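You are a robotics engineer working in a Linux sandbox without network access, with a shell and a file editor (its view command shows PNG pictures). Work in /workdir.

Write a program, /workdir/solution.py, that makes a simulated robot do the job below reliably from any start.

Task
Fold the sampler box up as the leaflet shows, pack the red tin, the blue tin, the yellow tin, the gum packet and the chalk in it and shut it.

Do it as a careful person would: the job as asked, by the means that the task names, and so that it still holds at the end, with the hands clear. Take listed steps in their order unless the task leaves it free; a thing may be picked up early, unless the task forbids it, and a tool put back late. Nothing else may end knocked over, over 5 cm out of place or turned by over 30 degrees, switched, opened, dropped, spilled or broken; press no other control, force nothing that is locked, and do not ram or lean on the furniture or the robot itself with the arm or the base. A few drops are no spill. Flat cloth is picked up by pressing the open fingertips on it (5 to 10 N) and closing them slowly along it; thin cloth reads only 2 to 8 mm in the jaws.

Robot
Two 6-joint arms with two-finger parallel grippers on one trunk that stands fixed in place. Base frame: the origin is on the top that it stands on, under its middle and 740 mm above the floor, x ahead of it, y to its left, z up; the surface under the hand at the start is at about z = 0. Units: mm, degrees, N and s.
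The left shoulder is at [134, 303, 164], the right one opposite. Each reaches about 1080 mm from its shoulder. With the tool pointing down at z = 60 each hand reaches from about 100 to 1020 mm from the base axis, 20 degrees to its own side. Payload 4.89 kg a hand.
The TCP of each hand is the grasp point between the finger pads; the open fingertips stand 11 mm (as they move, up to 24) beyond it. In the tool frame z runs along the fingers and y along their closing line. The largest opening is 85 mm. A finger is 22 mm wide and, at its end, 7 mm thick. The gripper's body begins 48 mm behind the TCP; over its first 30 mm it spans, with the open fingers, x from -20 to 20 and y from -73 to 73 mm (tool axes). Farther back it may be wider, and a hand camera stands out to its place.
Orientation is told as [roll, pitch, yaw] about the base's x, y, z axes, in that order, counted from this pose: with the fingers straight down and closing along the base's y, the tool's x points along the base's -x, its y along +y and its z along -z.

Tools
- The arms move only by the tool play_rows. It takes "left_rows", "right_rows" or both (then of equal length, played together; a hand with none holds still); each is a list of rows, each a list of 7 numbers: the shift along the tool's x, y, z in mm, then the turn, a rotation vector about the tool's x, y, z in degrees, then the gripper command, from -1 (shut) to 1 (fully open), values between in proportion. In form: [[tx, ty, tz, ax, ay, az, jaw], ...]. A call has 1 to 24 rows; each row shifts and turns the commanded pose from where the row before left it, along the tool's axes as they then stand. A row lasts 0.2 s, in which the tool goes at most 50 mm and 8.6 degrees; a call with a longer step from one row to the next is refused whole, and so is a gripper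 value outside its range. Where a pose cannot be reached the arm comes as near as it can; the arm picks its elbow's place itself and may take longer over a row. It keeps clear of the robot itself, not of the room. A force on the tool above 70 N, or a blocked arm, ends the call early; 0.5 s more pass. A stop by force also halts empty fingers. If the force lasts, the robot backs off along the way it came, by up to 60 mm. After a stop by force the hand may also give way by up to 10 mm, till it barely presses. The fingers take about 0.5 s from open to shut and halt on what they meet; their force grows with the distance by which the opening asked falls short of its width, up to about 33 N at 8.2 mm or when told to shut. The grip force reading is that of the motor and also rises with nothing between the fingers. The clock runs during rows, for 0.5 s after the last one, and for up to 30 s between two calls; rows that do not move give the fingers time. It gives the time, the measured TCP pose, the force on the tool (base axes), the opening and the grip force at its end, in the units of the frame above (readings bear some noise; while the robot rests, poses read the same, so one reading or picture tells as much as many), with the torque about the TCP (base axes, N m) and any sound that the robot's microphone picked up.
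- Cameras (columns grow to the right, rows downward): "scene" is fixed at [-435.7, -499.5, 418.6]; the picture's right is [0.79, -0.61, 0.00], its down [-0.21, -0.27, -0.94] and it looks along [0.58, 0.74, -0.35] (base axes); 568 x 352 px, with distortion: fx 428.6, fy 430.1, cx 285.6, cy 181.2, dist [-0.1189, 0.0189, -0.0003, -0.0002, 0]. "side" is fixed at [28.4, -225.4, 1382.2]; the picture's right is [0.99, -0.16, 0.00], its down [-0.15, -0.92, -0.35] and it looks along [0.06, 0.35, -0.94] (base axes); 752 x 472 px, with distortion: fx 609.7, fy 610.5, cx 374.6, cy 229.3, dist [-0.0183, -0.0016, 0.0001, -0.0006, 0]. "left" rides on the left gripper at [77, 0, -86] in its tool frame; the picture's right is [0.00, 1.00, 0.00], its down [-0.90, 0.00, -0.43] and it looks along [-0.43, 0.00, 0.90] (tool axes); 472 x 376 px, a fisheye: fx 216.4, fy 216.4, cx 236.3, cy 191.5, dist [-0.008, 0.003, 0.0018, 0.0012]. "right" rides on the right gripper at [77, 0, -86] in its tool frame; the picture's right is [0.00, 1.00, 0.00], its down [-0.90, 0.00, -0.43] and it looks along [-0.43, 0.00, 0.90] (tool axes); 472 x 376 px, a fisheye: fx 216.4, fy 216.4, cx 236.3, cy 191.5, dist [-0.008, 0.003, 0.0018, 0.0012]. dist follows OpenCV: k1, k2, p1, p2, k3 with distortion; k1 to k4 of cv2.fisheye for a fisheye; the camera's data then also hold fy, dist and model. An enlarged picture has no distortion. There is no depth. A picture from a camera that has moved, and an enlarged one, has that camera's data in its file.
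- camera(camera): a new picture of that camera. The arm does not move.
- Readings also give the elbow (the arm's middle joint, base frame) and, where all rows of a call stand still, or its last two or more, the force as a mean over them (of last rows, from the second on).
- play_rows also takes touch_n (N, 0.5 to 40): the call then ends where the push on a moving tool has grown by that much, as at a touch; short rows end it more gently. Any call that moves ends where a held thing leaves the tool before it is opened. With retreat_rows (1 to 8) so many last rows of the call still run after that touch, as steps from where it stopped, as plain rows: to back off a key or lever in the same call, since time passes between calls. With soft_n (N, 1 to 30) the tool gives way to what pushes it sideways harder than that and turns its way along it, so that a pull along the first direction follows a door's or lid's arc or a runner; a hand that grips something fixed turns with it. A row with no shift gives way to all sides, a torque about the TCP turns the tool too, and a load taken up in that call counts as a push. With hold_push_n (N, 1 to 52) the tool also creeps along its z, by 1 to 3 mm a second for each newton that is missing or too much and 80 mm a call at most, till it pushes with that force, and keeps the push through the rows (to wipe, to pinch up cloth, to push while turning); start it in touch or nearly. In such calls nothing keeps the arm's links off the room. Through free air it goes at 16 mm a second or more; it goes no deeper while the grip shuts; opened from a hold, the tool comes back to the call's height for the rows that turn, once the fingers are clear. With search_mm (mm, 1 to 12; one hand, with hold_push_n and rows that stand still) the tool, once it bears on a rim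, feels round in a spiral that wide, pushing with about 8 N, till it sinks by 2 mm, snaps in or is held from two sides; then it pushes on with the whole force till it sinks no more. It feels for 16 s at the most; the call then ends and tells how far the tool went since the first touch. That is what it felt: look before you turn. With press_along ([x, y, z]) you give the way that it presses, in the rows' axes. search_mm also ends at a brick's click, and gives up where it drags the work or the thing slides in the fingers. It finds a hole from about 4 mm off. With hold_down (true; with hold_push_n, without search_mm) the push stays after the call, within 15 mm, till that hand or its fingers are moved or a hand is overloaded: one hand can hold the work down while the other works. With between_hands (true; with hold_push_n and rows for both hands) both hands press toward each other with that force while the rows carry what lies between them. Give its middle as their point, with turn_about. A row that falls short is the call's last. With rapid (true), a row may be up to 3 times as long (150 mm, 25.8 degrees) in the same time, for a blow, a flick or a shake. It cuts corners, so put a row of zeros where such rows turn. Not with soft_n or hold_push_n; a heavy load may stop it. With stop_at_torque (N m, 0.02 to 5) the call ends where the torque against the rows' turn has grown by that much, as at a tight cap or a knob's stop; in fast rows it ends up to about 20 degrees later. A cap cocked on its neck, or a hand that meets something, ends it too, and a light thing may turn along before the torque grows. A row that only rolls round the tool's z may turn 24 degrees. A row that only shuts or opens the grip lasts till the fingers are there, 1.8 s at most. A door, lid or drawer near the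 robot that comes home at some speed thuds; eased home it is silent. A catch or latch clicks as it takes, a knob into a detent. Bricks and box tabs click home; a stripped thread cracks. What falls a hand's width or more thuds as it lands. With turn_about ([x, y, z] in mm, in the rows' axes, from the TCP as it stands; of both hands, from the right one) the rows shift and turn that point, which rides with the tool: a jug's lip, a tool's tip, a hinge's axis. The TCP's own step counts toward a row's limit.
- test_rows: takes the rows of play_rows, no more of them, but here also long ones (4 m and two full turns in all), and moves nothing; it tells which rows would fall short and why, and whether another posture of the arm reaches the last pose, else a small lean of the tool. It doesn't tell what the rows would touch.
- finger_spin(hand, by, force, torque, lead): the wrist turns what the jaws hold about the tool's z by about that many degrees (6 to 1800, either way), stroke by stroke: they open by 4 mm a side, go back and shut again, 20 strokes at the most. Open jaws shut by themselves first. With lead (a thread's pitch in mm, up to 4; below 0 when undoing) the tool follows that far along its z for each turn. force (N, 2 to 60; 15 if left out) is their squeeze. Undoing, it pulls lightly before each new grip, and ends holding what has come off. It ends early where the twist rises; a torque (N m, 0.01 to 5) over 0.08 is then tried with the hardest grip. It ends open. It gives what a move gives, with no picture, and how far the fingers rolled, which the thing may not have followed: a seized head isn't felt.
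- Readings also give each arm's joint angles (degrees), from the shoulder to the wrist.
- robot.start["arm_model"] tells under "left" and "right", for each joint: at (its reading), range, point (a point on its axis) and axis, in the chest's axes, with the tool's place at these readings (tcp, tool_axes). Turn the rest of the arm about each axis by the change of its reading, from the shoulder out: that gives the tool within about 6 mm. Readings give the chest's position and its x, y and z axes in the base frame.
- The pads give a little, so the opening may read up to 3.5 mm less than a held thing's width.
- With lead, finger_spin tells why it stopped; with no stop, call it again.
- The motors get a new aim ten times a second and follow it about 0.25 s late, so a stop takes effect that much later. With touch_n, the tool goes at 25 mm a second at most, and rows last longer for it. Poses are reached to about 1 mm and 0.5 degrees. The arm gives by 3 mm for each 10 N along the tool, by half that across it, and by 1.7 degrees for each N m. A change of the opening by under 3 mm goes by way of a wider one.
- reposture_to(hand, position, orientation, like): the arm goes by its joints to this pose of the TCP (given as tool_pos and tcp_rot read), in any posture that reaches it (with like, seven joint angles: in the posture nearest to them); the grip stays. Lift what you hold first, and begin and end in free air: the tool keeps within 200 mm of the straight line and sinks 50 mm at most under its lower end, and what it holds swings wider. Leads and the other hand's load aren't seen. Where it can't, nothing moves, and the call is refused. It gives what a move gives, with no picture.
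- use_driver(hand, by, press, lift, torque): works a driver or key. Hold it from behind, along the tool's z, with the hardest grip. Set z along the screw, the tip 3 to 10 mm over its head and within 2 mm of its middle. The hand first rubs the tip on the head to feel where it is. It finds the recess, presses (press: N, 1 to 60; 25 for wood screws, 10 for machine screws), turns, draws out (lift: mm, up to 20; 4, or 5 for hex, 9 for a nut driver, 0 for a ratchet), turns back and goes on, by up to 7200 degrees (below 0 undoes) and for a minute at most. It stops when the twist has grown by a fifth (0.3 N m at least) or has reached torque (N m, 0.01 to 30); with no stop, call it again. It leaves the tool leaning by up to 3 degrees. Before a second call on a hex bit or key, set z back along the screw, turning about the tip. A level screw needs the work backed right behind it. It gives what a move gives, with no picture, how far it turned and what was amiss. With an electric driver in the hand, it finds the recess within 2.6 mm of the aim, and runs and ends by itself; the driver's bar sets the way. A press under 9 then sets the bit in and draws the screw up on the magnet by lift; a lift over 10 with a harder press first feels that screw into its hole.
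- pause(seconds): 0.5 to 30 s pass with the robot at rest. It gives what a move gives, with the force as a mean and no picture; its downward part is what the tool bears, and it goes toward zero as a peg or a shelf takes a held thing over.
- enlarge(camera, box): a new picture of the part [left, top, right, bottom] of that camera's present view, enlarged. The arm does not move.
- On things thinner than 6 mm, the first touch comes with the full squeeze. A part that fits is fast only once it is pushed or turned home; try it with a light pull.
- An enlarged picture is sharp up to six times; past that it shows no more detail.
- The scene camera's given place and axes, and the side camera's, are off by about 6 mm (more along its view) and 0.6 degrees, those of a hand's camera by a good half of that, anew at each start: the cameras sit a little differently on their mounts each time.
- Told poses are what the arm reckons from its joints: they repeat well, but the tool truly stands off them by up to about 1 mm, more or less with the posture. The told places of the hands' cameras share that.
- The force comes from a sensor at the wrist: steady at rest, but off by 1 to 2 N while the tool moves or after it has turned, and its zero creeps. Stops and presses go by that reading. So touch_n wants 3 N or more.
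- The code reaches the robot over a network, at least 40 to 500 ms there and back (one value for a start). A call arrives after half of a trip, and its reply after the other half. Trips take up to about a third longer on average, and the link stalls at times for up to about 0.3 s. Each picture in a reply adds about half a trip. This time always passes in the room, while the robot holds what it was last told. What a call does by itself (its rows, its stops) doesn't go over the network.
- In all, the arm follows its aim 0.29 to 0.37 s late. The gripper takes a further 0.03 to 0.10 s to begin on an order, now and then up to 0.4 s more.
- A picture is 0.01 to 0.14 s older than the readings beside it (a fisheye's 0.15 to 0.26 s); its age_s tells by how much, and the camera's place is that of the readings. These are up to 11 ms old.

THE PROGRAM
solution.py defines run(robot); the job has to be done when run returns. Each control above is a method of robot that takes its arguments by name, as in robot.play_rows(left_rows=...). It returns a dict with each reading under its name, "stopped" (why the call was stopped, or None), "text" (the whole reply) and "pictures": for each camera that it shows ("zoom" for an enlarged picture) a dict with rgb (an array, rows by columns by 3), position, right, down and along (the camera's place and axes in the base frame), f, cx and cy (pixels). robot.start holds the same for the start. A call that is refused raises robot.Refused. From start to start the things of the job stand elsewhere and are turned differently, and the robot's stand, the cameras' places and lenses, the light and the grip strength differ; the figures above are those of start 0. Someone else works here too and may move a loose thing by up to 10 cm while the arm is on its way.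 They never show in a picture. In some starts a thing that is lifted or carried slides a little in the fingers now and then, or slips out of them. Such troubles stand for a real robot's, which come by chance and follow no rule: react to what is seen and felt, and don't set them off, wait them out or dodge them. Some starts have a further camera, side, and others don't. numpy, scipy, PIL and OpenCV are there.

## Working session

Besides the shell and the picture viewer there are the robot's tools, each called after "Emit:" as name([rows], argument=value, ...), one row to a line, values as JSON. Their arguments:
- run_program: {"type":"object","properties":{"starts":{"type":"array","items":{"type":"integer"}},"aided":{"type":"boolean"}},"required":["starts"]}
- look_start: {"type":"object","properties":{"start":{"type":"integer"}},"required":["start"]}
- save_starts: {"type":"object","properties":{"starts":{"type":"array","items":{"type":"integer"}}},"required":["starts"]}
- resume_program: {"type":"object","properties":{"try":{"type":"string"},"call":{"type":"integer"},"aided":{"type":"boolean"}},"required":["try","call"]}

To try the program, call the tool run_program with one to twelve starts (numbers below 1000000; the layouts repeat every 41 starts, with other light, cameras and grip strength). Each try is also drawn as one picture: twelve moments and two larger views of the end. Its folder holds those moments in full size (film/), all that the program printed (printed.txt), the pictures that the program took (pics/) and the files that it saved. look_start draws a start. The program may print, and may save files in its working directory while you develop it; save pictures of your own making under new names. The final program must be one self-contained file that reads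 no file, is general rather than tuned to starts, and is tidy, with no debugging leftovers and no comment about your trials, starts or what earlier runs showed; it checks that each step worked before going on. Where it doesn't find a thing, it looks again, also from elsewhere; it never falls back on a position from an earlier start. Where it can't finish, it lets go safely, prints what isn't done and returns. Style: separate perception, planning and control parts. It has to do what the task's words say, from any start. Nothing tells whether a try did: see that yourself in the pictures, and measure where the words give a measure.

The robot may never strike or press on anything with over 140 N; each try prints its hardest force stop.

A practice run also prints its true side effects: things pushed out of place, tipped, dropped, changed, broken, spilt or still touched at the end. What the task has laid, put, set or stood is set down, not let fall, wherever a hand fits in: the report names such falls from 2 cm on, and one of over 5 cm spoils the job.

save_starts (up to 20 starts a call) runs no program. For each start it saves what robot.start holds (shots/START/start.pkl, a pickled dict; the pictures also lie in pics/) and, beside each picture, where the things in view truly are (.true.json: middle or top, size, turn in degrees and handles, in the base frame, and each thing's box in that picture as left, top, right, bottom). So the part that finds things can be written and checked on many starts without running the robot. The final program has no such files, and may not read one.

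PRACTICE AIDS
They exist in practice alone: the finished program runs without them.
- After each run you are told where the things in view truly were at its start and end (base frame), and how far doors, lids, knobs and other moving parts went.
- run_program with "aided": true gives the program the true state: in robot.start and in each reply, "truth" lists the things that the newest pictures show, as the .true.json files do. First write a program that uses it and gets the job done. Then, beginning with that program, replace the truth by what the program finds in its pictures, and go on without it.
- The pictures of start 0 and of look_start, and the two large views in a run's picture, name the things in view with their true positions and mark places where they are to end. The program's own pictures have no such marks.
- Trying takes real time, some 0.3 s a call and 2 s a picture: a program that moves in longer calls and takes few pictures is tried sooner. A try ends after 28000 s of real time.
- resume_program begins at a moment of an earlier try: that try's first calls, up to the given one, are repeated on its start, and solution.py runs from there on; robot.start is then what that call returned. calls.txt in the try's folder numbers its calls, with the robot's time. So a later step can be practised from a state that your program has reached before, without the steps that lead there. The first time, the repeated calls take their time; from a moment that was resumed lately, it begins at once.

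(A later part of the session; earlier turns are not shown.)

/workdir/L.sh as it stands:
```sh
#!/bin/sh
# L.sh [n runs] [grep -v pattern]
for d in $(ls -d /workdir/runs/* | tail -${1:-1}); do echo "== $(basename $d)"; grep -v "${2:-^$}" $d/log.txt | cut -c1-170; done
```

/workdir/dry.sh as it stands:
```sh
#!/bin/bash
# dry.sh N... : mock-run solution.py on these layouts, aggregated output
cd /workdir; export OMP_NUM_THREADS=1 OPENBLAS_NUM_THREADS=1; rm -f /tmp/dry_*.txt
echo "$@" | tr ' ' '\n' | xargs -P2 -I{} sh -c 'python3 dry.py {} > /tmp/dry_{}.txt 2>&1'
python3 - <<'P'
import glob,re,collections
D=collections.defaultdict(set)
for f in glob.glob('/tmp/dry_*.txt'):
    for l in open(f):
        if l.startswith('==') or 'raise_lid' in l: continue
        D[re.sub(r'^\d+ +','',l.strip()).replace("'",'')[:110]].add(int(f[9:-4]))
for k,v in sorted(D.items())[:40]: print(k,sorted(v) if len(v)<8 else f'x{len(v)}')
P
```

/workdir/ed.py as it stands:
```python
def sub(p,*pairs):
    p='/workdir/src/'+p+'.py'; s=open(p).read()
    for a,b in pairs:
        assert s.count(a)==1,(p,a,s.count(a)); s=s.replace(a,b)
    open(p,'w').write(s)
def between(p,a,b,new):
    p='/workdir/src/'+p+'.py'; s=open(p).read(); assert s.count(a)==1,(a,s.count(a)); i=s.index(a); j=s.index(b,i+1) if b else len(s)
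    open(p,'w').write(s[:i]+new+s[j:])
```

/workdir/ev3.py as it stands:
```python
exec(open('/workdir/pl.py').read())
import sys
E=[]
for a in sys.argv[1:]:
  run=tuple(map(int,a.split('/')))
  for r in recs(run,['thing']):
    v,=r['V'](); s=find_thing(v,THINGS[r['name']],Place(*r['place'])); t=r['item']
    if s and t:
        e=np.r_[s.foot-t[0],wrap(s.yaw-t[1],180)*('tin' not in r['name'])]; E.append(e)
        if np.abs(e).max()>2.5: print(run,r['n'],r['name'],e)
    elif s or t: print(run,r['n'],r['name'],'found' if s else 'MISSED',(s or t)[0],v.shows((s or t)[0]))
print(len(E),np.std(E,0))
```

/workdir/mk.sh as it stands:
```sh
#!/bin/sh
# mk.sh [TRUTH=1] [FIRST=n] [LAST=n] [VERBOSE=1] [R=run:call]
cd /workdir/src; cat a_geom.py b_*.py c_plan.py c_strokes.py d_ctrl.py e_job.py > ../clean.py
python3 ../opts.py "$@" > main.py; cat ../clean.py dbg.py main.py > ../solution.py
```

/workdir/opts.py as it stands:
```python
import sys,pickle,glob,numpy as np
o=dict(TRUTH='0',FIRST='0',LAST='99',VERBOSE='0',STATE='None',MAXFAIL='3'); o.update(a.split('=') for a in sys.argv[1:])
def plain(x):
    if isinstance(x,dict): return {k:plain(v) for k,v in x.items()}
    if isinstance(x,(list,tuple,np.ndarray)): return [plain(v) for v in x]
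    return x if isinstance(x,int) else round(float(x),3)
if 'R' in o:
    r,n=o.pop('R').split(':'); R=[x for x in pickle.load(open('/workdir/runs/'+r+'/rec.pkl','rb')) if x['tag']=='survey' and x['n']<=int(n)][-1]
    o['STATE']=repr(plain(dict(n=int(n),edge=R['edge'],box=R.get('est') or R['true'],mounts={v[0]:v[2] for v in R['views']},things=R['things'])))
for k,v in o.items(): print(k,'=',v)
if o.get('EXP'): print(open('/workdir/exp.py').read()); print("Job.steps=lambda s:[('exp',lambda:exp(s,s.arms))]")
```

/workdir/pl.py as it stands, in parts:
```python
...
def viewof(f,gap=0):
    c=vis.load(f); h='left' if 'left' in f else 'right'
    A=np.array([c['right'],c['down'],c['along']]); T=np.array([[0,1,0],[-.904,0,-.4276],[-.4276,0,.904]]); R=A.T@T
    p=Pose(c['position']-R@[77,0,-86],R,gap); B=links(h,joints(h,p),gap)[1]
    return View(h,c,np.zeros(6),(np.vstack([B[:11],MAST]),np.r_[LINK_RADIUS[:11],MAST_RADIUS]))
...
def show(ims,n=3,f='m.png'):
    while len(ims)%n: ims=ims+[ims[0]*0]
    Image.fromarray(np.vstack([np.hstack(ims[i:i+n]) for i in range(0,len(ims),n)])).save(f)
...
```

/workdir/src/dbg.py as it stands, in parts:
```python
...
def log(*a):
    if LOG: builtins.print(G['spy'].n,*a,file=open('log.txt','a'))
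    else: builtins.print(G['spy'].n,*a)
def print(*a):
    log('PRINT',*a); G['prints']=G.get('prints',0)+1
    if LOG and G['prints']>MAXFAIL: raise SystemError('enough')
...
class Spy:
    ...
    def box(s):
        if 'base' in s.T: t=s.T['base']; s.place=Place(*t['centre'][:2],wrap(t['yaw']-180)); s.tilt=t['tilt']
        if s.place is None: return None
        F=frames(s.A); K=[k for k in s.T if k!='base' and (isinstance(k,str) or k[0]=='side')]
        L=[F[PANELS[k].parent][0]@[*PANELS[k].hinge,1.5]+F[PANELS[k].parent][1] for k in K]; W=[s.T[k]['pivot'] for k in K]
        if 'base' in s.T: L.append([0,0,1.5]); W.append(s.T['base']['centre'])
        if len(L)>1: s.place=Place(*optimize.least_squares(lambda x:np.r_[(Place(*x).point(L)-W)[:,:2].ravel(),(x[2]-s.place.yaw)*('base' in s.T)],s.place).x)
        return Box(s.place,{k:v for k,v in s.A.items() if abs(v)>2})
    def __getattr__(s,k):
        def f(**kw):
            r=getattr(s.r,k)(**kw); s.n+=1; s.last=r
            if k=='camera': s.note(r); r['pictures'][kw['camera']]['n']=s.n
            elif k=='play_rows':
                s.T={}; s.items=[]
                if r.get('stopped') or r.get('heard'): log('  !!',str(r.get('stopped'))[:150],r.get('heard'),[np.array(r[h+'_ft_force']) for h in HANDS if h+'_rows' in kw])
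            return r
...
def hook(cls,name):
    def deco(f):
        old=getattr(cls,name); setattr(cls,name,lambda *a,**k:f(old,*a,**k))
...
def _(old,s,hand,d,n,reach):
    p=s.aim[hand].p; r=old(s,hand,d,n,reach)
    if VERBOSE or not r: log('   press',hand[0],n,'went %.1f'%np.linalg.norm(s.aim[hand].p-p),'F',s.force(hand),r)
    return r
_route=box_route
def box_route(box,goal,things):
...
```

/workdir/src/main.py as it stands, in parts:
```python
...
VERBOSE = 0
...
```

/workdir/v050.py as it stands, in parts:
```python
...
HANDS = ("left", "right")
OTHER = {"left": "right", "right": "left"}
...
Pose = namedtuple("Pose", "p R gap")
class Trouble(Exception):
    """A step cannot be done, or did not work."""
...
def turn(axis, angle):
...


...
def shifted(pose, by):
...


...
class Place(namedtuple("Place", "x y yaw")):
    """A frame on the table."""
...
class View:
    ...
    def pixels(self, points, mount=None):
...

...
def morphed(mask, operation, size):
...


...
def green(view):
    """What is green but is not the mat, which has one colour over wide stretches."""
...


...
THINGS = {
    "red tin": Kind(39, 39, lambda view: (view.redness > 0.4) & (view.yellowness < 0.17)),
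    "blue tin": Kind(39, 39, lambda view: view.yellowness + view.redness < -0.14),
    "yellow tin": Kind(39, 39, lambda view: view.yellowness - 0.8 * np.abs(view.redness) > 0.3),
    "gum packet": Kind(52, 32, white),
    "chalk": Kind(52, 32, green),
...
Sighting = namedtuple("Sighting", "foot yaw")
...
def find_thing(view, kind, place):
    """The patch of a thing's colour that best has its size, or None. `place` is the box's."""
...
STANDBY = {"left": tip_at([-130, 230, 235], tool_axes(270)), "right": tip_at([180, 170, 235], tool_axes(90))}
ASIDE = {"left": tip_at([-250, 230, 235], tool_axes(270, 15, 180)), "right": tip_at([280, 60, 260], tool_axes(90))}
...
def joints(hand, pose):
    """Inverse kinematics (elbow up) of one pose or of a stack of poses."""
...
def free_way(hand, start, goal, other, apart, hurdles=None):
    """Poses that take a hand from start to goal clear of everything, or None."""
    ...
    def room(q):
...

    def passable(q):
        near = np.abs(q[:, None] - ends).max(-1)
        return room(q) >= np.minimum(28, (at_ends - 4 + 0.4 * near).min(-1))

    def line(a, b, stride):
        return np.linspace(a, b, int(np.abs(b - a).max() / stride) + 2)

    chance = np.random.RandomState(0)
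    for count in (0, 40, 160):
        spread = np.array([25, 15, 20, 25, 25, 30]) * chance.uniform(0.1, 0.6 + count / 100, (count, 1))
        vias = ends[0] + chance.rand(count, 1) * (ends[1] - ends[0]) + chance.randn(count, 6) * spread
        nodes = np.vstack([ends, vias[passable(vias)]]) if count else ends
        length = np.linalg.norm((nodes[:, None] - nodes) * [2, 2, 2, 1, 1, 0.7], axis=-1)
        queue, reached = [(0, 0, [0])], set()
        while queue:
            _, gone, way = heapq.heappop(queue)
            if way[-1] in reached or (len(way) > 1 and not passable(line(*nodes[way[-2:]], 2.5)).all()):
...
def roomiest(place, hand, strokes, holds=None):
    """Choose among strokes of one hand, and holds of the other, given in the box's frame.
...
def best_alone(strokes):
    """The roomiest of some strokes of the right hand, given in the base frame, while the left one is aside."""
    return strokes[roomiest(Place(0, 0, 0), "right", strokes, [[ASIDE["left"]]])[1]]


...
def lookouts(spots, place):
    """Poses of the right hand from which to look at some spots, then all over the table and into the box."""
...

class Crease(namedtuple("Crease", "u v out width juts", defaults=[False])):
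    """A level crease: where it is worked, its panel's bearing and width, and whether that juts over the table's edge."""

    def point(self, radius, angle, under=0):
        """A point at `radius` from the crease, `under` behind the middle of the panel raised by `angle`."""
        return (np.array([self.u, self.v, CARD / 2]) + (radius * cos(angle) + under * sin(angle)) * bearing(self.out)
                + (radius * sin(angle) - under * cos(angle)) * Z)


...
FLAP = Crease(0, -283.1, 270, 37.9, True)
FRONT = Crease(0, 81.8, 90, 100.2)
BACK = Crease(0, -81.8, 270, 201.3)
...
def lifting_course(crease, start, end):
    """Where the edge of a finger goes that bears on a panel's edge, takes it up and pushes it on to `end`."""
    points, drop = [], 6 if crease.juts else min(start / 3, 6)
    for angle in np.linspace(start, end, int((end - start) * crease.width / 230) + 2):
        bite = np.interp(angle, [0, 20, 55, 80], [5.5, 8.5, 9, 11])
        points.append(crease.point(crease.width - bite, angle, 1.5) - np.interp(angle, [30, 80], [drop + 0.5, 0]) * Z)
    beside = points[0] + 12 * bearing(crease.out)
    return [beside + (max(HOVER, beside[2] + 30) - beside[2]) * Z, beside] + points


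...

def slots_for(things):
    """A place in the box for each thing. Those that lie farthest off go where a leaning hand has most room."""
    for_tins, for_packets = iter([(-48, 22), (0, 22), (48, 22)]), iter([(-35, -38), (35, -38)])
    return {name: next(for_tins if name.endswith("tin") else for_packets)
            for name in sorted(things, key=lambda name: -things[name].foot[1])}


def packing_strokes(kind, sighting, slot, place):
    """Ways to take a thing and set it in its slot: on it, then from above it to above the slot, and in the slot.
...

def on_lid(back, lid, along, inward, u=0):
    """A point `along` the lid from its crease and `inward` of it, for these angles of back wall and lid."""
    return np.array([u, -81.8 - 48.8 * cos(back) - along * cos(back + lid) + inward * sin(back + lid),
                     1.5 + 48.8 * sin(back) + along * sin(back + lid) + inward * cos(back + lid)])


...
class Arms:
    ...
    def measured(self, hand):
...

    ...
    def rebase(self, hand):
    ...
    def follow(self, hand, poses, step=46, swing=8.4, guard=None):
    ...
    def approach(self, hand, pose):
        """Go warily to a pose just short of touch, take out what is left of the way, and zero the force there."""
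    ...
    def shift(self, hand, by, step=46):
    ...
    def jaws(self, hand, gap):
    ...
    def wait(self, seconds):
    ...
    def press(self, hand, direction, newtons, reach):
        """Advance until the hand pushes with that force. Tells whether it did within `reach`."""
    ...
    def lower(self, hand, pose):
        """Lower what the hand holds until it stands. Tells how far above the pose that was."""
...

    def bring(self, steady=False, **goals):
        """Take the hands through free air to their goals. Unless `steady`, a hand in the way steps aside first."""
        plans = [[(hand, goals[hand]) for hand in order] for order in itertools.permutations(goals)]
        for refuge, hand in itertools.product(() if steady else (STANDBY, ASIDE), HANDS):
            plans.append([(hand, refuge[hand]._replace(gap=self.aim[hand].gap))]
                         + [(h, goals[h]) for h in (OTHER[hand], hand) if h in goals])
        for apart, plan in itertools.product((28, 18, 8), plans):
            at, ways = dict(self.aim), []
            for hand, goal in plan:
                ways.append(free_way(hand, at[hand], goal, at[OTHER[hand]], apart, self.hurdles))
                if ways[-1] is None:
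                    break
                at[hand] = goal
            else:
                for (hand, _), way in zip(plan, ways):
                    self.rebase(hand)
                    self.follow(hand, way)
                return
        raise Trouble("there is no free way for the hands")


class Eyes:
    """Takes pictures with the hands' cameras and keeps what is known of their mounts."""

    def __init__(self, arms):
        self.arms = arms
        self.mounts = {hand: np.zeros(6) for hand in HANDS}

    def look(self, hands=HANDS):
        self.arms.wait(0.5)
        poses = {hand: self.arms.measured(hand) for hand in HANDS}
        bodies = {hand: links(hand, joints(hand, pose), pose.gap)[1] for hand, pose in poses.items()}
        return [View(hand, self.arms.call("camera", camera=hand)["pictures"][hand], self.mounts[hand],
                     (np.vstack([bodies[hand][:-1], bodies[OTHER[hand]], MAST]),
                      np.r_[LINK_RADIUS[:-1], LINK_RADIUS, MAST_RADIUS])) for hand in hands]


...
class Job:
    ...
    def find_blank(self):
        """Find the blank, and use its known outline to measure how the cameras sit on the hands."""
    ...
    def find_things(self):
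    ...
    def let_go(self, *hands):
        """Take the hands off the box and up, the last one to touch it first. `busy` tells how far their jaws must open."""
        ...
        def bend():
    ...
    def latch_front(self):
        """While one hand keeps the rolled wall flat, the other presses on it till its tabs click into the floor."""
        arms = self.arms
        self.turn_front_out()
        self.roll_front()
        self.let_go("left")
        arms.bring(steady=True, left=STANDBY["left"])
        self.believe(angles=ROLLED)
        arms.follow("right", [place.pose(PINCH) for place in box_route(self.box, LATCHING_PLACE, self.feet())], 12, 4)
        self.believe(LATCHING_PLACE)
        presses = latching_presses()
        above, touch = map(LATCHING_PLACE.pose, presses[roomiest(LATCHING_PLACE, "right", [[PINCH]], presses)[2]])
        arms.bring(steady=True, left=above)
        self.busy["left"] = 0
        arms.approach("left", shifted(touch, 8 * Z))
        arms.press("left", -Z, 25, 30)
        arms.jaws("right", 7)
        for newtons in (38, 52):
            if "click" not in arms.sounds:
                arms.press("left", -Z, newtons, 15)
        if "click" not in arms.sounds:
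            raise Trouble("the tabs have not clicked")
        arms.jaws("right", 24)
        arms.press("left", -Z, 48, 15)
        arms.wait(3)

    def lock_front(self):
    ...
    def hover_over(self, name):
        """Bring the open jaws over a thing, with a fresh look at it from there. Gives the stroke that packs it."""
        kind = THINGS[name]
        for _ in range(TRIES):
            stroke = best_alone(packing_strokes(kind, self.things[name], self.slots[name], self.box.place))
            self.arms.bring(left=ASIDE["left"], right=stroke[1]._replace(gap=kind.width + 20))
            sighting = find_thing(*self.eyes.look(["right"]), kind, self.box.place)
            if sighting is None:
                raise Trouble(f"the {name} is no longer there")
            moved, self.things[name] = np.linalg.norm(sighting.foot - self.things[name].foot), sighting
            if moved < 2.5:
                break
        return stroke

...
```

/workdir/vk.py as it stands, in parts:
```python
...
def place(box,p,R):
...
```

```bash
cd /workdir && python3 - <<'E'
exec(open('ed.py').read())
sub('b_3things',('lambda view: view.yellowness + view.redness < -0.14)','lambda view: (view.yellowness < -0.06) & (view.yellowness + view.redness < -0.14))'))
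sub('c_plan',('''    def passable(q):
        near = np.abs(q[:, None] - ends).max(-1)
        return room(q) >= np.minimum(28, (at_ends - 4 + 0.4 * near).min(-1))
''','''    def passable(q):
        near = np.abs(q[:, None] - ends).max(-1)
        return room(q) >= np.minimum(clearance, (at_ends - 4 + 0.4 * near).min(-1))
'''),('for count in (0, 40, 160):','for count, clearance in ((0, 28), (40, 45), (80, 40), (160, 28)):'),
('''    return strokes[roomiest(Place(0, 0, 0), "right", strokes, [[ASIDE["left"]]])[1]]
''','''    room, i, _ = roomiest(Place(0, 0, 0), "right", strokes, [[ASIDE["left"]]])
    if room < -10:
        raise Trouble("the arm cannot get there")
    return strokes[i]
'''))
sub('c_strokes',('''class Crease(namedtuple("Crease", "u v out width juts", defaults=[False])):
    """A level crease: where it is worked, its panel's bearing and width, and whether that juts over the table's edge."""
''','''class Crease(namedtuple("Crease", "u v out width juts gives", defaults=[False, 0])):
    """A level crease: where it is worked, and its panel's bearing and width.

    The panel may jut over the table's edge, and may give by some way as further creases in it bend.
    """
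'''),('FRONT = Crease(0, 81.8, 90, 100.2)','FRONT = Crease(0, 81.8, 90, 100.2, gives=3.5)'),
('[5.5, 8.5, 9, 11])\n','[5.5, 8.5, 9, 11]) + np.interp(angle, [12, 30], [0, crease.gives])\n'),
('''def on_lid(back''','''def packing_stroke(kind, sighting, slot, place):
    """The best of those ways. A thing that is too far off for its own slot goes by way of the first packet's."""
    try:
        return best_alone(packing_strokes(kind, sighting, slot, place))
    except Trouble:
        return best_alone(packing_strokes(kind, sighting, PACKET_SLOTS[0], place))


def on_lid(back'''),
('''def slots_for(things):''','''TIN_SLOTS, PACKET_SLOTS = ((-48, 22), (0, 22), (48, 22)), ((-35, -38), (35, -38))


def slots_for(things):'''),('iter([(-48, 22), (0, 22), (48, 22)]), iter([(-35, -38), (35, -38)])','iter(TIN_SLOTS), iter(PACKET_SLOTS)'))
between('d_ctrl','    def bring(self','class Eyes','''    def ways(self, goals, steady):
        """A free way for one hand after the other. Unless `steady`, a hand in the way may step aside first."""
        plans = [[(hand, goals[hand]) for hand in order] for order in itertools.permutations(goals)]
        for refuge, hand in itertools.product(() if steady else (STANDBY, ASIDE), HANDS):
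            plans.append([(hand, refuge[hand]._replace(gap=self.aim[hand].gap))]
                         + [(h, goals[h]) for h in (OTHER[hand], hand) if h in goals])
        for apart, plan in itertools.product((28, 18, 8), plans):
            at, ways = dict(self.aim), []
            for hand, goal in plan:
                way = free_way(hand, at[hand], goal, at[OTHER[hand]], apart, self.hurdles)
                if way is None:
                    break
                at[hand] = goal
                ways.append((hand, way))
            else:
                return ways
        raise Trouble("there is no free way for the hands")

    def bring(self, steady=False, **goals):
        """Take the hands through free air to their goals. A move that falls short is planned anew from there."""
        for last_try in (False, False, True):
            ways = self.ways(goals, steady)
            try:
                for hand, way in ways:
                    self.rebase(hand)
                    self.follow(hand, way)
                return
            except Trouble:
                if last_try:
                    raise


''')
sub('e_job',('''        arms.press("left", -Z, 48, 15)
        arms.wait(3)
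''','''        arms.press("left", -Z, 45, 15)
        arms.wait(3)
        self.let_go()
        arms.bring(right=ASIDE["right"])
'''))
sub('dbg',("                if r.get('stopped') or r.get('heard'): log('  !!',str(r.get('stopped'))[:150],r.get('heard'),[np.array(r[h+'_ft_force']) for h in HANDS if h+'_rows' in kw])",
"""                if (r.get('stopped') and kw.get('touch_n')!=5 and 'left the tool' not in r['stopped']) or r.get('heard'): log('  !!',str(r.get('stopped'))[:70],r.get('heard'),*[np.array(r[h+'_ft_force']) for h in HANDS if h+'_rows' in kw])"""),
("_route=box_route","""@hook(Arms,'together')
def _(old,s,courses,*a,**k):
    try: old(s,courses,*a,**k)
    except Trouble as t:
        if 'not reached' in str(t):
            log('  SHORT',*courses,G['spy'].last['text'][:260].replace('\\n',' '))
            for h in HANDS: log('     q',h,s.reading[h+'_joint angles'],joints(h,s.measured(h)))
        raise
_route=box_route"""),
("    if VERBOSE or not r: log","    if VERBOSE or (not r and n>2): log"))
E
export OMP_NUM_THREADS=1; python3 ev2.py | tail -14; python3 ev3.py 50/8 50/20 50/26 50/37 50/11 | grep -v 'False$' | tail -22; ./mk.sh; ./dry.sh 8 20 37 3
```

```text
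(6, 'l', 'cha', 'WRONG', [-39.0, -195.0, -9.0], 0.056)
(9, 'l', 'cha', 'WRONG', [-68.0, 694.0, -9.0], 0.03)
(12, 'l', 'yel', 'WRONG', [-2.0, -17.0, -9.0], 0.077)
(12, 'l', 'gum', 'WRONG', [-2.0, -18.0, -9.0], 0.1)
(12, 'l', 'cha', 'WRONG', [-2.0, -15.0, -9.0], 0.108)
(12, 'r', 'cha')
(34, 'l', 'cha', 'WRONG', [-58.0, 226.0, -9.0], 0.029)
(35, 'l', 'cha', 'WRONG', [-27.0, 497.0, -9.0], 0.017)
(35, 'r', 'cha')
red tin 45 [-0.2  0.1 13. ] [3.6 5.  2.4] [ -7.  -13.3   7.9]
blue tin 53 [-0.5 -0.3 11.3] [3.6 5.3 2.1] [ -7.7 -11.2   7.6]
yellow tin 50 [ 0.2 -0.4  8.6] [3.6 5.7 1.4] [ -6.5 -13.5   4.7]
gum packet 53 [-0.9 -0.3  9.1] [3.7 4.8 2.5] [ -7.9 -12.5   1.1]
chalk 40 [-0.2  0.1  8.5] [4.2 4.2 3.6] [-7.8 -8.3  2.1]
(50, 8) 42 yellow tin MISSED [306. 433.   9.] True
(50, 8) 45 yellow tin [-0.1 -3.1  0.  -0. ]
(50, 8) 555 blue tin MISSED [315. 503.   9.] True
(50, 8) 568 blue tin [-0.2 -2.6  0.  -0. ]
(50, 20) 42 yellow tin [ 0.6 -2.7  0.   0. ]
(50, 26) 42 blue tin MISSED [330. 500.   9.] True
(50, 26) 42 yellow tin MISSED [327. 430.   9.] True
(50, 26) 45 red tin [ 0.3 -3.   0.  -0. ]
(50, 26) 45 blue tin [ 2.5 -2.9  0.  -0. ]
(50, 26) 45 yellow tin [ 2.9 -2.7  0.  -0. ]
(50, 26) 547 blue tin [ 2.8 -0.6  0.   0. ]
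(50, 26) 621 chalk [ 1.6 -0.1  0.   3. ]
(50, 26) 624 red tin [ 2.9  1.3  0.  -0. ]
(50, 37) 42 red tin [ 1.2 -3.5  0.  -0. ]
(50, 37) 42 gum packet [-0.1 -3.2  0.   1.9]
(50, 37) 588 yellow tin [ 0.5 -2.9  0.  -0. ]
(50, 37) 610 gum packet [-0.4 -2.7  0.   0.1]
(50, 37) 632 gum packet [ 0.6 -2.5  0.   2. ]
(50, 11) 37 red tin MISSED [375. 493.   9.] True
(50, 11) 37 blue tin MISSED [364. 424.   9.] True
(50, 11) 37 gum packet [0.3 0.4 0.  3.1]
90 [1.  1.2 0.  0.9]
PRINT The box is folded, packed and shut. [3, 8, 20, 37]
room left 13 [37]
room left 14 [3, 8, 20, 37]
room right 13 [37]
room right 15 [20]
```

```bash
cd /workdir && python3 - <<'E'
exec(open('ed.py').read())
sub('d_ctrl',('                if last_try:\n','                if last_try or self.reading["stopped"]:\n'))
E
cat > t.py <<'E'
exec(open('/workdir/pl.py').read())
ims=[]
for n,h in ((6,'left'),(9,'left'),(34,'left'),(35,'left'),(12,'right'),(35,'right')):
    v=viewof(glob.glob(f'shots/{n}/pics/*{h}.png')[0],85); s=find_thing(v,THINGS['chalk'],Place(0,200,0)); im=np.uint8(v.rgb).copy()
    m=green(v); im[m&~morphed(m,cv2.MORPH_ERODE,3)]=(255,255,0)
    if s: cv2.circle(im,tuple(int(x) for x in v.pixels(s.foot)),25,(255,0,255),1); print(n,s.foot)
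    ims.append(im)
show(ims,3)
E
OMP_NUM_THREADS=1 python3 t.py;  OMP_NUM_THREADS=1 python3 ev2.py | head -8
```

```text
6 [234.5 134.8   9. ]
9 [236.3 782.3   9. ]
34 [265.5 342.4   9. ]
35 [236.6 769.9   9. ]
149
(0, 'l', 'red')
(6, 'l', 'cha', 'WRONG', [-39.0, -195.0, -9.0], 0.06)
(9, 'l', 'cha', 'WRONG', [-68.0, 694.0, -9.0], 0.032)
(12, 'l', 'yel', 'WRONG', [-2.0, -17.0, -9.0], 0.08)
(12, 'l', 'gum', 'WRONG', [-2.0, -18.0, -9.0], 0.098)
(12, 'l', 'cha', 'WRONG', [-2.0, -15.0, -9.0], 0.108)
(12, 'r', 'cha')
```

View /workdir/m.png

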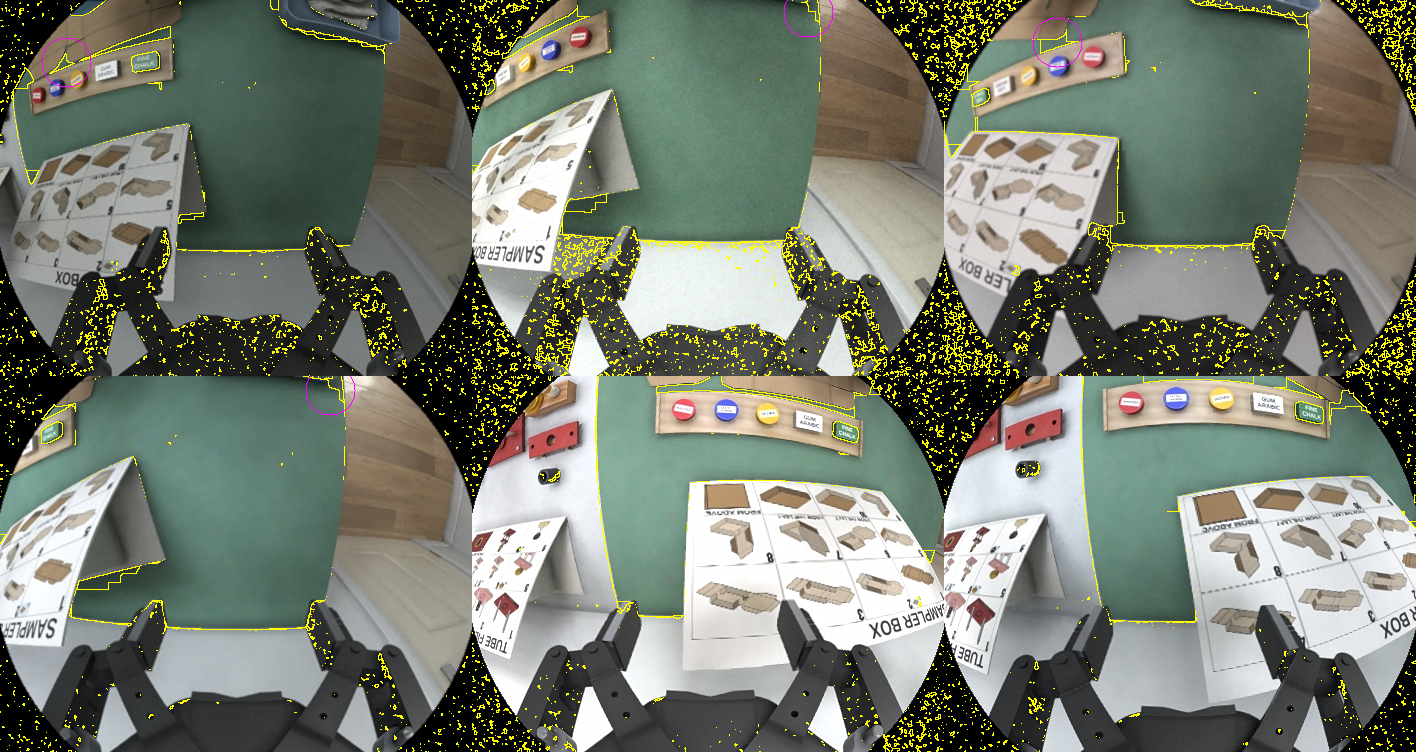

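```bash
cd /workdir
cat > exp.py <<'E'
def exp(j,arms):
    j.find_blank(); j.find_things(); arms.bring(left=ASIDE['left']); rs=np.random.RandomState(int(j.box.place.x))
    for name,dy,yaw in (('chalk',0,rs.uniform(-40,40)),('gum packet',10,rs.uniform(-25,25))):
        kind=THINGS[name]; take,above,*_=[p._replace(gap=0) for p in j.hover_over(name)]
        arms.approach('right',take._replace(gap=kind.width+20)); arms.jaws('right',0); arms.follow('right',[above],25)
        put=Pose(take.p+[74,dy,-9],turn(Z,yaw)@take.R,0); arms.follow('right',[shifted(put,40*Z)],25); arms.lower('right',put)
        arms.jaws('right',kind.width+10); arms.shift('right',[-20,0,70]); j.things[name]=Sighting(j.things[name].foot+[74,dy,-9],j.things[name].yaw+yaw)
    P=list(lookouts([j.things['chalk'].foot],j.box.place))[:3]
    for name in ('chalk','gum packet'): P.append(packing_stroke(THINGS[name],j.things[name],j.slots[name],Place(110,205,-92))[1]._replace(gap=52))
    for p in P:
        try: arms.bring(right=p)
        except Trouble as t: log(t); continue
        v,=j.eyes.look(['right']); log([bool(find_thing(v,THINGS[n],j.box.place)) for n in ('chalk','gum packet')])
E
python3 - <<'E'
exec(open('ed.py').read())
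sub('e_job',('stroke = best_alone(packing_strokes(kind, self.things[name], self.slots[name], self.box.place))','stroke = packing_stroke(kind, self.things[name], self.slots[name], self.box.place)'))
E
sed -i 's/j.find_things(); arms/j.find_things(); j.believe(Place(110,205,-92)); arms/' exp.py; ./mk.sh EXP=1
```

```text
(no output)
```

Emit:
run_program(starts=[6,9,12,34], aided=true)

```text
start 6: the program ran to its end; ended at 156 s after 84 calls; force stops 0; side effects: none; picture: runs/051_start6/film.png
truly, at the start (base frame, mm): sampler box middle [90.0, 243.0, 2.0], turned -173.0 degrees; tin middle [281.0, 30.0, 18.0], turned 76.0 degrees; sampler box inside top [90.0, 241.0, 3.0], turned -173.0 degrees; tin middle [279.0, 100.0, 18.0], turned 91.0 degrees; tin middle [278.0, 170.0, 18.0], turned 106.0 degrees; gum packet middle [276.0, 247.0, 18.0], turned 91.0 degrees; chalk middle [274.0, 330.0, 18.0], turned 91.0 degrees; leaflet middle [519.0, 209.0, 133.0], turned -83.0 degrees; order board middle [277.0, 180.0, 7.0], turned 91.0 degrees; sampler box left lid wing middle [210.0, 46.0, 2.0], turned to 0.0 degrees (shut 90.0, open 0.0); tube socket middle [359.0, -230.0, 21.0], turned -90.0 degrees; sampler box left back ear middle [207.0, 151.0, 2.0], turned to 0.0 degrees (shut 90.0, open 0.0); yoke middle [284.0, -222.0, 16.0], turned -90.0 degrees; sampler box left front ear middle [182.0, 362.0, 2.0], turned to -0.0 degrees (shut 90.0, open 0.0); empty paint tube middle [189.0, -198.0, 45.0], turned -90.0 degrees; sampler box left side middle [195.0, 255.0, 2.0], turned to 0.0 degrees (shut 90.0, open 0.0)
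truly, at the end (base frame, mm): sampler box middle [90.0, 243.0, 2.0], turned -173.0 degrees; tin middle [281.0, 30.0, 18.0], turned 76.0 degrees; sampler box inside top [90.0, 241.0, 3.0], turned -173.0 degrees; tin middle [279.0, 100.0, 18.0], turned 91.0 degrees; tin middle [278.0, 170.0, 18.0], turned 106.0 degrees; gum packet middle [350.0, 257.0, 9.0], turned 98.0 degrees; chalk middle [346.0, 331.0, 9.0], turned 59.0 degrees; order board middle [277.0, 180.0, 7.0], turned 91.0 degrees; leaflet middle [519.0, 209.0, 133.0], turned -83.0 degrees; sampler box left side middle [195.0, 255.0, 2.0], turned to 0.0 degrees (shut 90.0, open 0.0); sampler box left back ear middle [207.0, 151.0, 2.0], turned to 0.0 degrees (shut 90.0, open 0.0); sampler box left front ear middle [182.0, 362.0, 2.0], turned to -0.0 degrees (shut 90.0, open 0.0); sampler box left lid wing middle [210.0, 46.0, 2.0], turned to 0.0 degrees (shut 90.0, open 0.0); sampler box back wall middle [103.0, 138.0, 2.0], turned to -0.0 degrees (shut 90.0, open 0.0); sampler box front wall middle [77.0, 348.0, 2.0], turned to -0.0 degrees (shut 90.0, open 0.0); sampler box wall top middle [74.0, 375.0, 2.0], turned to -0.0 degrees (shut 90.0, open 0.0)
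truly, parts that move: sampler box left lid wing turns from 90 (shut) to 0 (open) degrees: 0 at the start, 0 to 0 on the way, 0 at the end; sampler box left back ear turns from 90 (shut) to 0 (open) degrees: 0 at the start, 0 to 0 on the way, 0 at the end; sampler box left front ear turns from 90 (shut) to 0 (open) degrees: -0 at the start, -0 to -0 on the way, -0 at the end; sampler box left side turns from 90 (shut) to 0 (open) degrees: 0 at the start, 0 to 0 on the way, 0 at the end; sampler box right side turns from 90 (shut) to 0 (open) degrees: 0 at the start, 0 to 0 on the way, 0 at the end; sampler box right front ear turns from 90 (shut) to 0 (open) degrees: -0 at the start, -0 to -0 on the way, -0 at the end; sampler box right back ear turns from 90 (shut) to 0 (open) degrees: 0 at the start, 0 to 0 on the way, 0 at the end; sampler box front wall turns from 90 (shut) to 0 (open) degrees: -0 at the start, -0 to -0 on the way, -0 at the end

start 9: the program ran to its end; ended at 134 s after 91 calls; force stops 0; side effects: none; picture: runs/051_start9/film.png
truly, at the start (base frame, mm): sampler box middle [89.0, 221.0, 2.0], turned -178.0 degrees; tin middle [277.0, 387.0, 18.0], turned -100.0 degrees; sampler box inside top [89.0, 219.0, 3.0], turned -178.0 degrees; tin middle [283.0, 317.0, 18.0], turned -85.0 degrees; tin middle [289.0, 247.0, 18.0], turned -70.0 degrees; gum packet middle [296.0, 171.0, 18.0], turned -85.0 degrees; chalk middle [304.0, 88.0, 18.0], turned -85.0 degrees; leaflet middle [513.0, 253.0, 133.0], turned -80.0 degrees; tube socket middle [359.0, -230.0, 21.0], turned -90.0 degrees; sampler box left lid wing middle [194.0, 16.0, 2.0], turned to 0.0 degrees (shut 90.0, open 0.0); order board middle [290.0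, 237.0, 7.0], turned -85.0 degrees; yoke middle [284.0, -222.0, 16.0], turned -90.0 degrees; sampler box left back ear middle [199.0, 120.0, 2.0], turned to 0.0 degrees (shut 90.0, open 0.0)
truly, at the end (base frame, mm): sampler box middle [89.0, 221.0, 2.0], turned -178.0 degrees; tin middle [277.0, 387.0, 18.0], turned -100.0 degrees; sampler box inside top [89.0, 219.0, 3.0], turned -178.0 degrees; tin middle [283.0, 317.0, 18.0], turned -85.0 degrees; tin middle [289.0, 247.0, 18.0], turned -70.0 degrees; gum packet middle [371.0, 181.0, 9.0], turned -82.0 degrees; chalk middle [377.0, 87.0, 9.0], turned -116.0 degrees; order board middle [290.0, 237.0, 7.0], turned -85.0 degrees; leaflet middle [513.0, 253.0, 133.0], turned -80.0 degrees; sampler box left side middle [195.0, 226.0, 2.0], turned to 0.0 degrees (shut 90.0, open 0.0); sampler box left back ear middle [199.0, 120.0, 2.0], turned to 0.0 degrees (shut 90.0, open 0.0); sampler box left front ear middle [190.0, 333.0, 2.0], turned to -0.0 degrees (shut 90.0, open 0.0); sampler box left lid wing middle [194.0, 16.0, 2.0], turned to 0.0 degrees (shut 90.0, open 0.0); sampler box back wall middle [94.0, 115.0, 2.0], turned to -0.0 degrees (shut 90.0, open 0.0); sampler box lid middle [98.0, 15.0, 2.0], turned to 0.0 degrees (shut 90.0, open 0.0); sampler box front wall middle [85.0, 327.0, 2.0], turned to -0.0 degrees (shut 90.0, open 0.0)
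truly, parts that move: sampler box left lid wing turns from 90 (shut) to 0 (open) degrees: 0 at the start, 0 to 0 on the way, 0 at the end; sampler box left back ear turns from 90 (shut) to 0 (open) degrees: 0 at the start, 0 to 0 on the way, 0 at the end; sampler box right back ear turns from 90 (shut) to 0 (open) degrees: 0 at the start, 0 to 0 on the way, 0 at the end; sampler box right side turns from 90 (shut) to 0 (open) degrees: 0 at the start, 0 to 0 on the way, 0 at the end; sampler box back wall turns from 90 (shut) to 0 (open) degrees: -0 at the start, -0 to -0 on the way, -0 at the end; sampler box right lid wing turns from 90 (shut) to 0 (open) degrees: 0 at the start, 0 to 0 on the way, 0 at the end; sampler box lid turns from 90 (shut) to 0 (open) degrees: 0 at the start, 0 to 0 on the way, 0 at the end; sampler box right front ear turns from 90 (shut) to 0 (open) degrees: -0 at the start, -0 to -0 on the way, -0 at the end

start 12: the program ran to its end; ended at 137 s after 88 calls; force stops 0; side effects: none; picture: runs/051_start12/film.png
truly, at the start (base frame, mm): sampler box middle [96.0, 249.0, 2.0], turned -180.0 degrees; tin middle [275.0, 51.0, 18.0], turned 74.0 degrees; sampler box inside top [96.0, 248.0, 3.0], turned -180.0 degrees; tin middle [276.0, 121.0, 18.0], turned 89.0 degrees; tin middle [278.0, 191.0, 18.0], turned 104.0 degrees; gum packet middle [279.0, 268.0, 18.0], turned 89.0 degrees; chalk middle [281.0, 351.0, 18.0], turned 89.0 degrees; leaflet middle [491.0, 274.0, 133.0], turned -87.0 degrees; order board middle [278.0, 201.0, 7.0], turned 89.0 degrees; sampler box left front ear middle [201.0, 358.0, 2.0], turned to -0.0 degrees (shut 90.0, open 0.0); sampler box left back ear middle [202.0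, 145.0, 2.0], turned to 0.0 degrees (shut 90.0, open 0.0); sampler box left lid wing middle [193.0, 41.0, 2.0], turned to 0.0 degrees (shut 90.0, open 0.0); sampler box left side middle [202.0, 250.0, 2.0], turned to 0.0 degrees (shut 90.0, open 0.0); tube socket middle [359.0, -230.0, 21.0], turned -90.0 degrees
truly, at the end (base frame, mm): sampler box middle [96.0, 249.0, 2.0], turned -180.0 degrees; tin middle [275.0, 51.0, 18.0], turned 74.0 degrees; sampler box inside top [96.0, 248.0, 3.0], turned -180.0 degrees; tin middle [276.0, 121.0, 18.0], turned 89.0 degrees; tin middle [278.0, 191.0, 18.0], turned 104.0 degrees; gum packet middle [353.0, 277.0, 9.0], turned 98.0 degrees; chalk middle [354.0, 351.0, 9.0], turned 60.0 degrees; leaflet middle [491.0, 274.0, 133.0], turned -87.0 degrees; order board middle [278.0, 201.0, 7.0], turned 89.0 degrees; sampler box left side middle [202.0, 250.0, 2.0], turned to 0.0 degrees (shut 90.0, open 0.0); sampler box left front ear middle [201.0, 358.0, 2.0], turned to -0.0 degrees (shut 90.0, open 0.0); sampler box left back ear middle [202.0, 145.0, 2.0], turned to 0.0 degrees (shut 90.0, open 0.0); sampler box front wall middle [95.0, 355.0, 2.0], turned to -0.0 degrees (shut 90.0, open 0.0); sampler box wall top middle [95.0, 383.0, 2.0], turned to -0.0 degrees (shut 90.0, open 0.0); sampler box left lid wing middle [193.0, 41.0, 2.0], turned to 0.0 degrees (shut 90.0, open 0.0); sampler box back wall middle [97.0, 144.0, 2.0], turned to -0.0 degrees (shut 90.0, open 0.0)
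truly, parts that move: sampler box left front ear turns from 90 (shut) to 0 (open) degrees: -0 at the start, -0 to -0 on the way, -0 at the end; sampler box left back ear turns from 90 (shut) to 0 (open) degrees: 0 at the start, 0 to 0 on the way, 0 at the end; sampler box left lid wing turns from 90 (shut) to 0 (open) degrees: 0 at the start, 0 to 0 on the way, 0 at the end; sampler box left side turns from 90 (shut) to 0 (open) degrees: 0 at the start, 0 to 0 on the way, 0 at the end; sampler box right side turns from 90 (shut) to 0 (open) degrees: 0 at the start, 0 to 0 on the way, 0 at the end; sampler box right back ear turns from 90 (shut) to 0 (open) degrees: 0 at the start, 0 to 0 on the way, 0 at the end; sampler box right front ear turns from 90 (shut) to 0 (open) degrees: -0 at the start, -0 to -0 on the way, -0 at the end; sampler box right lid wing turns from 90 (shut) to 0 (open) degrees: 0 at the start, 0 to 0 on the way, 0 at the end

start 34: the program ran to its end; ended at 133 s after 87 calls; force stops 0; side effects: none; picture: runs/051_start34/film.png
truly, at the start (base frame, mm): sampler box middle [91.0, 249.0, 2.0], turned 163.0 degrees; tin middle [307.0, 416.0, 18.0], turned -102.0 degrees; sampler box inside top [91.0, 248.0, 3.0], turned 163.0 degrees; tin middle [311.0, 346.0, 18.0], turned -87.0 degrees; tin middle [315.0, 276.0, 18.0], turned -72.0 degrees; gum packet middle [319.0, 199.0, 18.0], turned -87.0 degrees; chalk middle [324.0, 116.0, 18.0], turned -87.0 degrees; leaflet middle [522.0, 229.0, 133.0], turned -98.0 degrees; tube socket middle [359.0, -230.0, 21.0], turned -90.0 degrees; yoke middle [284.0, -222.0, 16.0], turned -90.0 degrees; order board middle [315.0, 266.0, 7.0], turned -87.0 degrees; empty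 paint tube middle [189.0, -198.0, 45.0], turned -90.0 degrees; sampler box left back ear middle [161.0, 117.0, 2.0], turned to 0.0 degrees (shut 90.0, open 0.0); sampler box left side middle [192.0, 218.0, 2.0], turned to 0.0 degrees (shut 90.0, open 0.0); sampler box left lid wing middle [120.0, 21.0, 2.0], turned to 0.0 degrees (shut 90.0, open 0.0); brass nozzle middle [189.0, -258.0, 29.0], turned -90.0 degrees
truly, at the end (base frame, mm): sampler box middle [91.0, 249.0, 2.0], turned 163.0 degrees; tin middle [307.0, 416.0, 18.0], turned -102.0 degrees; sampler box inside top [91.0, 248.0, 3.0], turned 163.0 degrees; tin middle [311.0, 346.0, 18.0], turned -87.0 degrees; tin middle [315.0, 276.0, 18.0], turned -72.0 degrees; gum packet middle [392.0, 208.0, 9.0], turned -83.0 degrees; chalk middle [398.0, 116.0, 9.0], turned -120.0 degrees; leaflet middle [536.0, 229.0, 133.0], turned -95.0 degrees; order board middle [315.0, 266.0, 7.0], turned -87.0 degrees; sampler box left side middle [192.0, 218.0, 2.0], turned to 0.0 degrees (shut 90.0, open 0.0); sampler box left front ear middle [224.0, 320.0, 2.0], turned to -0.0 degrees (shut 90.0, open 0.0); sampler box left back ear middle [161.0, 117.0, 2.0], turned to 0.0 degrees (shut 90.0, open 0.0); sampler box front wall middle [123.0, 350.0, 2.0], turned to -0.0 degrees (shut 90.0, open 0.0); sampler box wall top middle [131.0, 376.0, 2.0], turned to -0.0 degrees (shut 90.0, open 0.0); sampler box inner wall middle [139.0, 402.0, 2.0], turned to 0.0 degrees (shut 90.0, open 0.0); sampler box right back ear middle [-41.0, 180.0, 2.0], turned to 0.0 degrees (shut 90.0, open 0.0)
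truly, parts that move: sampler box left back ear turns from 90 (shut) to 0 (open) degrees: 0 at the start, 0 to 0 on the way, 0 at the end; sampler box left side turns from 90 (shut) to 0 (open) degrees: 0 at the start, 0 to 0 on the way, 0 at the end; sampler box left lid wing turns from 90 (shut) to 0 (open) degrees: 0 at the start, 0 to 0 on the way, 0 at the end; sampler box right back ear turns from 90 (shut) to 0 (open) degrees: 0 at the start, 0 to 0 on the way, 0 at the end; sampler box right lid wing turns from 90 (shut) to 0 (open) degrees: 0 at the start, 0 to 0 on the way, 0 at the end; sampler box back wall turns from 90 (shut) to 0 (open) degrees: -0 at the start, -0 to -0 on the way, -0 at the end; sampler box right side turns from 90 (shut) to 0 (open) degrees: 0 at the start, 0 to 0 on the way, 0 at the end; sampler box lid turns from 90 (shut) to 0 (open) degrees: 0 at the start, 0 to 0 on the way, 0 at the end
```

```bash
cd /workdir; ./L.sh 4 ' S \[\|STEP\|BLANK'
```

```text
== 051_start12
76 [False, True]
79 [False, True]
82 [False, True]
85 [False, True]
88 [False, True]
88 PRINT The box is folded, packed and shut.
88 END t=136 real 129
== 051_start34
42   thing blue tin [310.5 341.6   9. ] err [-0.5 -4.4  0.  -0. ]
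75 [False, False]
78 [False, True]
81 [False, True]
84 [False, False]
87 [False, True]
87 PRINT The box is folded, packed and shut.
87 END t=132 real 120
== 051_start6
72 [False, True]
75 [False, True]
78 [False, True]
81 [False, True]
84 [False, True]
84 PRINT The box is folded, packed and shut.
84 END t=156 real 133
== 051_start9
42   thing gum packet [297.3 170.5   9. ] err [ 1.3 -0.5  0.  -5. ]
79 [False, True]
82 [False, True]
85   thing gum packet [369.1 191.5   0. ] err [-1.9 10.5  0.  -2.8]
85 [False, True]
88   thing chalk [227.9  71.3   9. ] err [-149.1  -15.7    9.    71. ]
88 [True, False]
91 [False, True]
91 PRINT The box is folded, packed and shut.
91 END t=134 real 124
```

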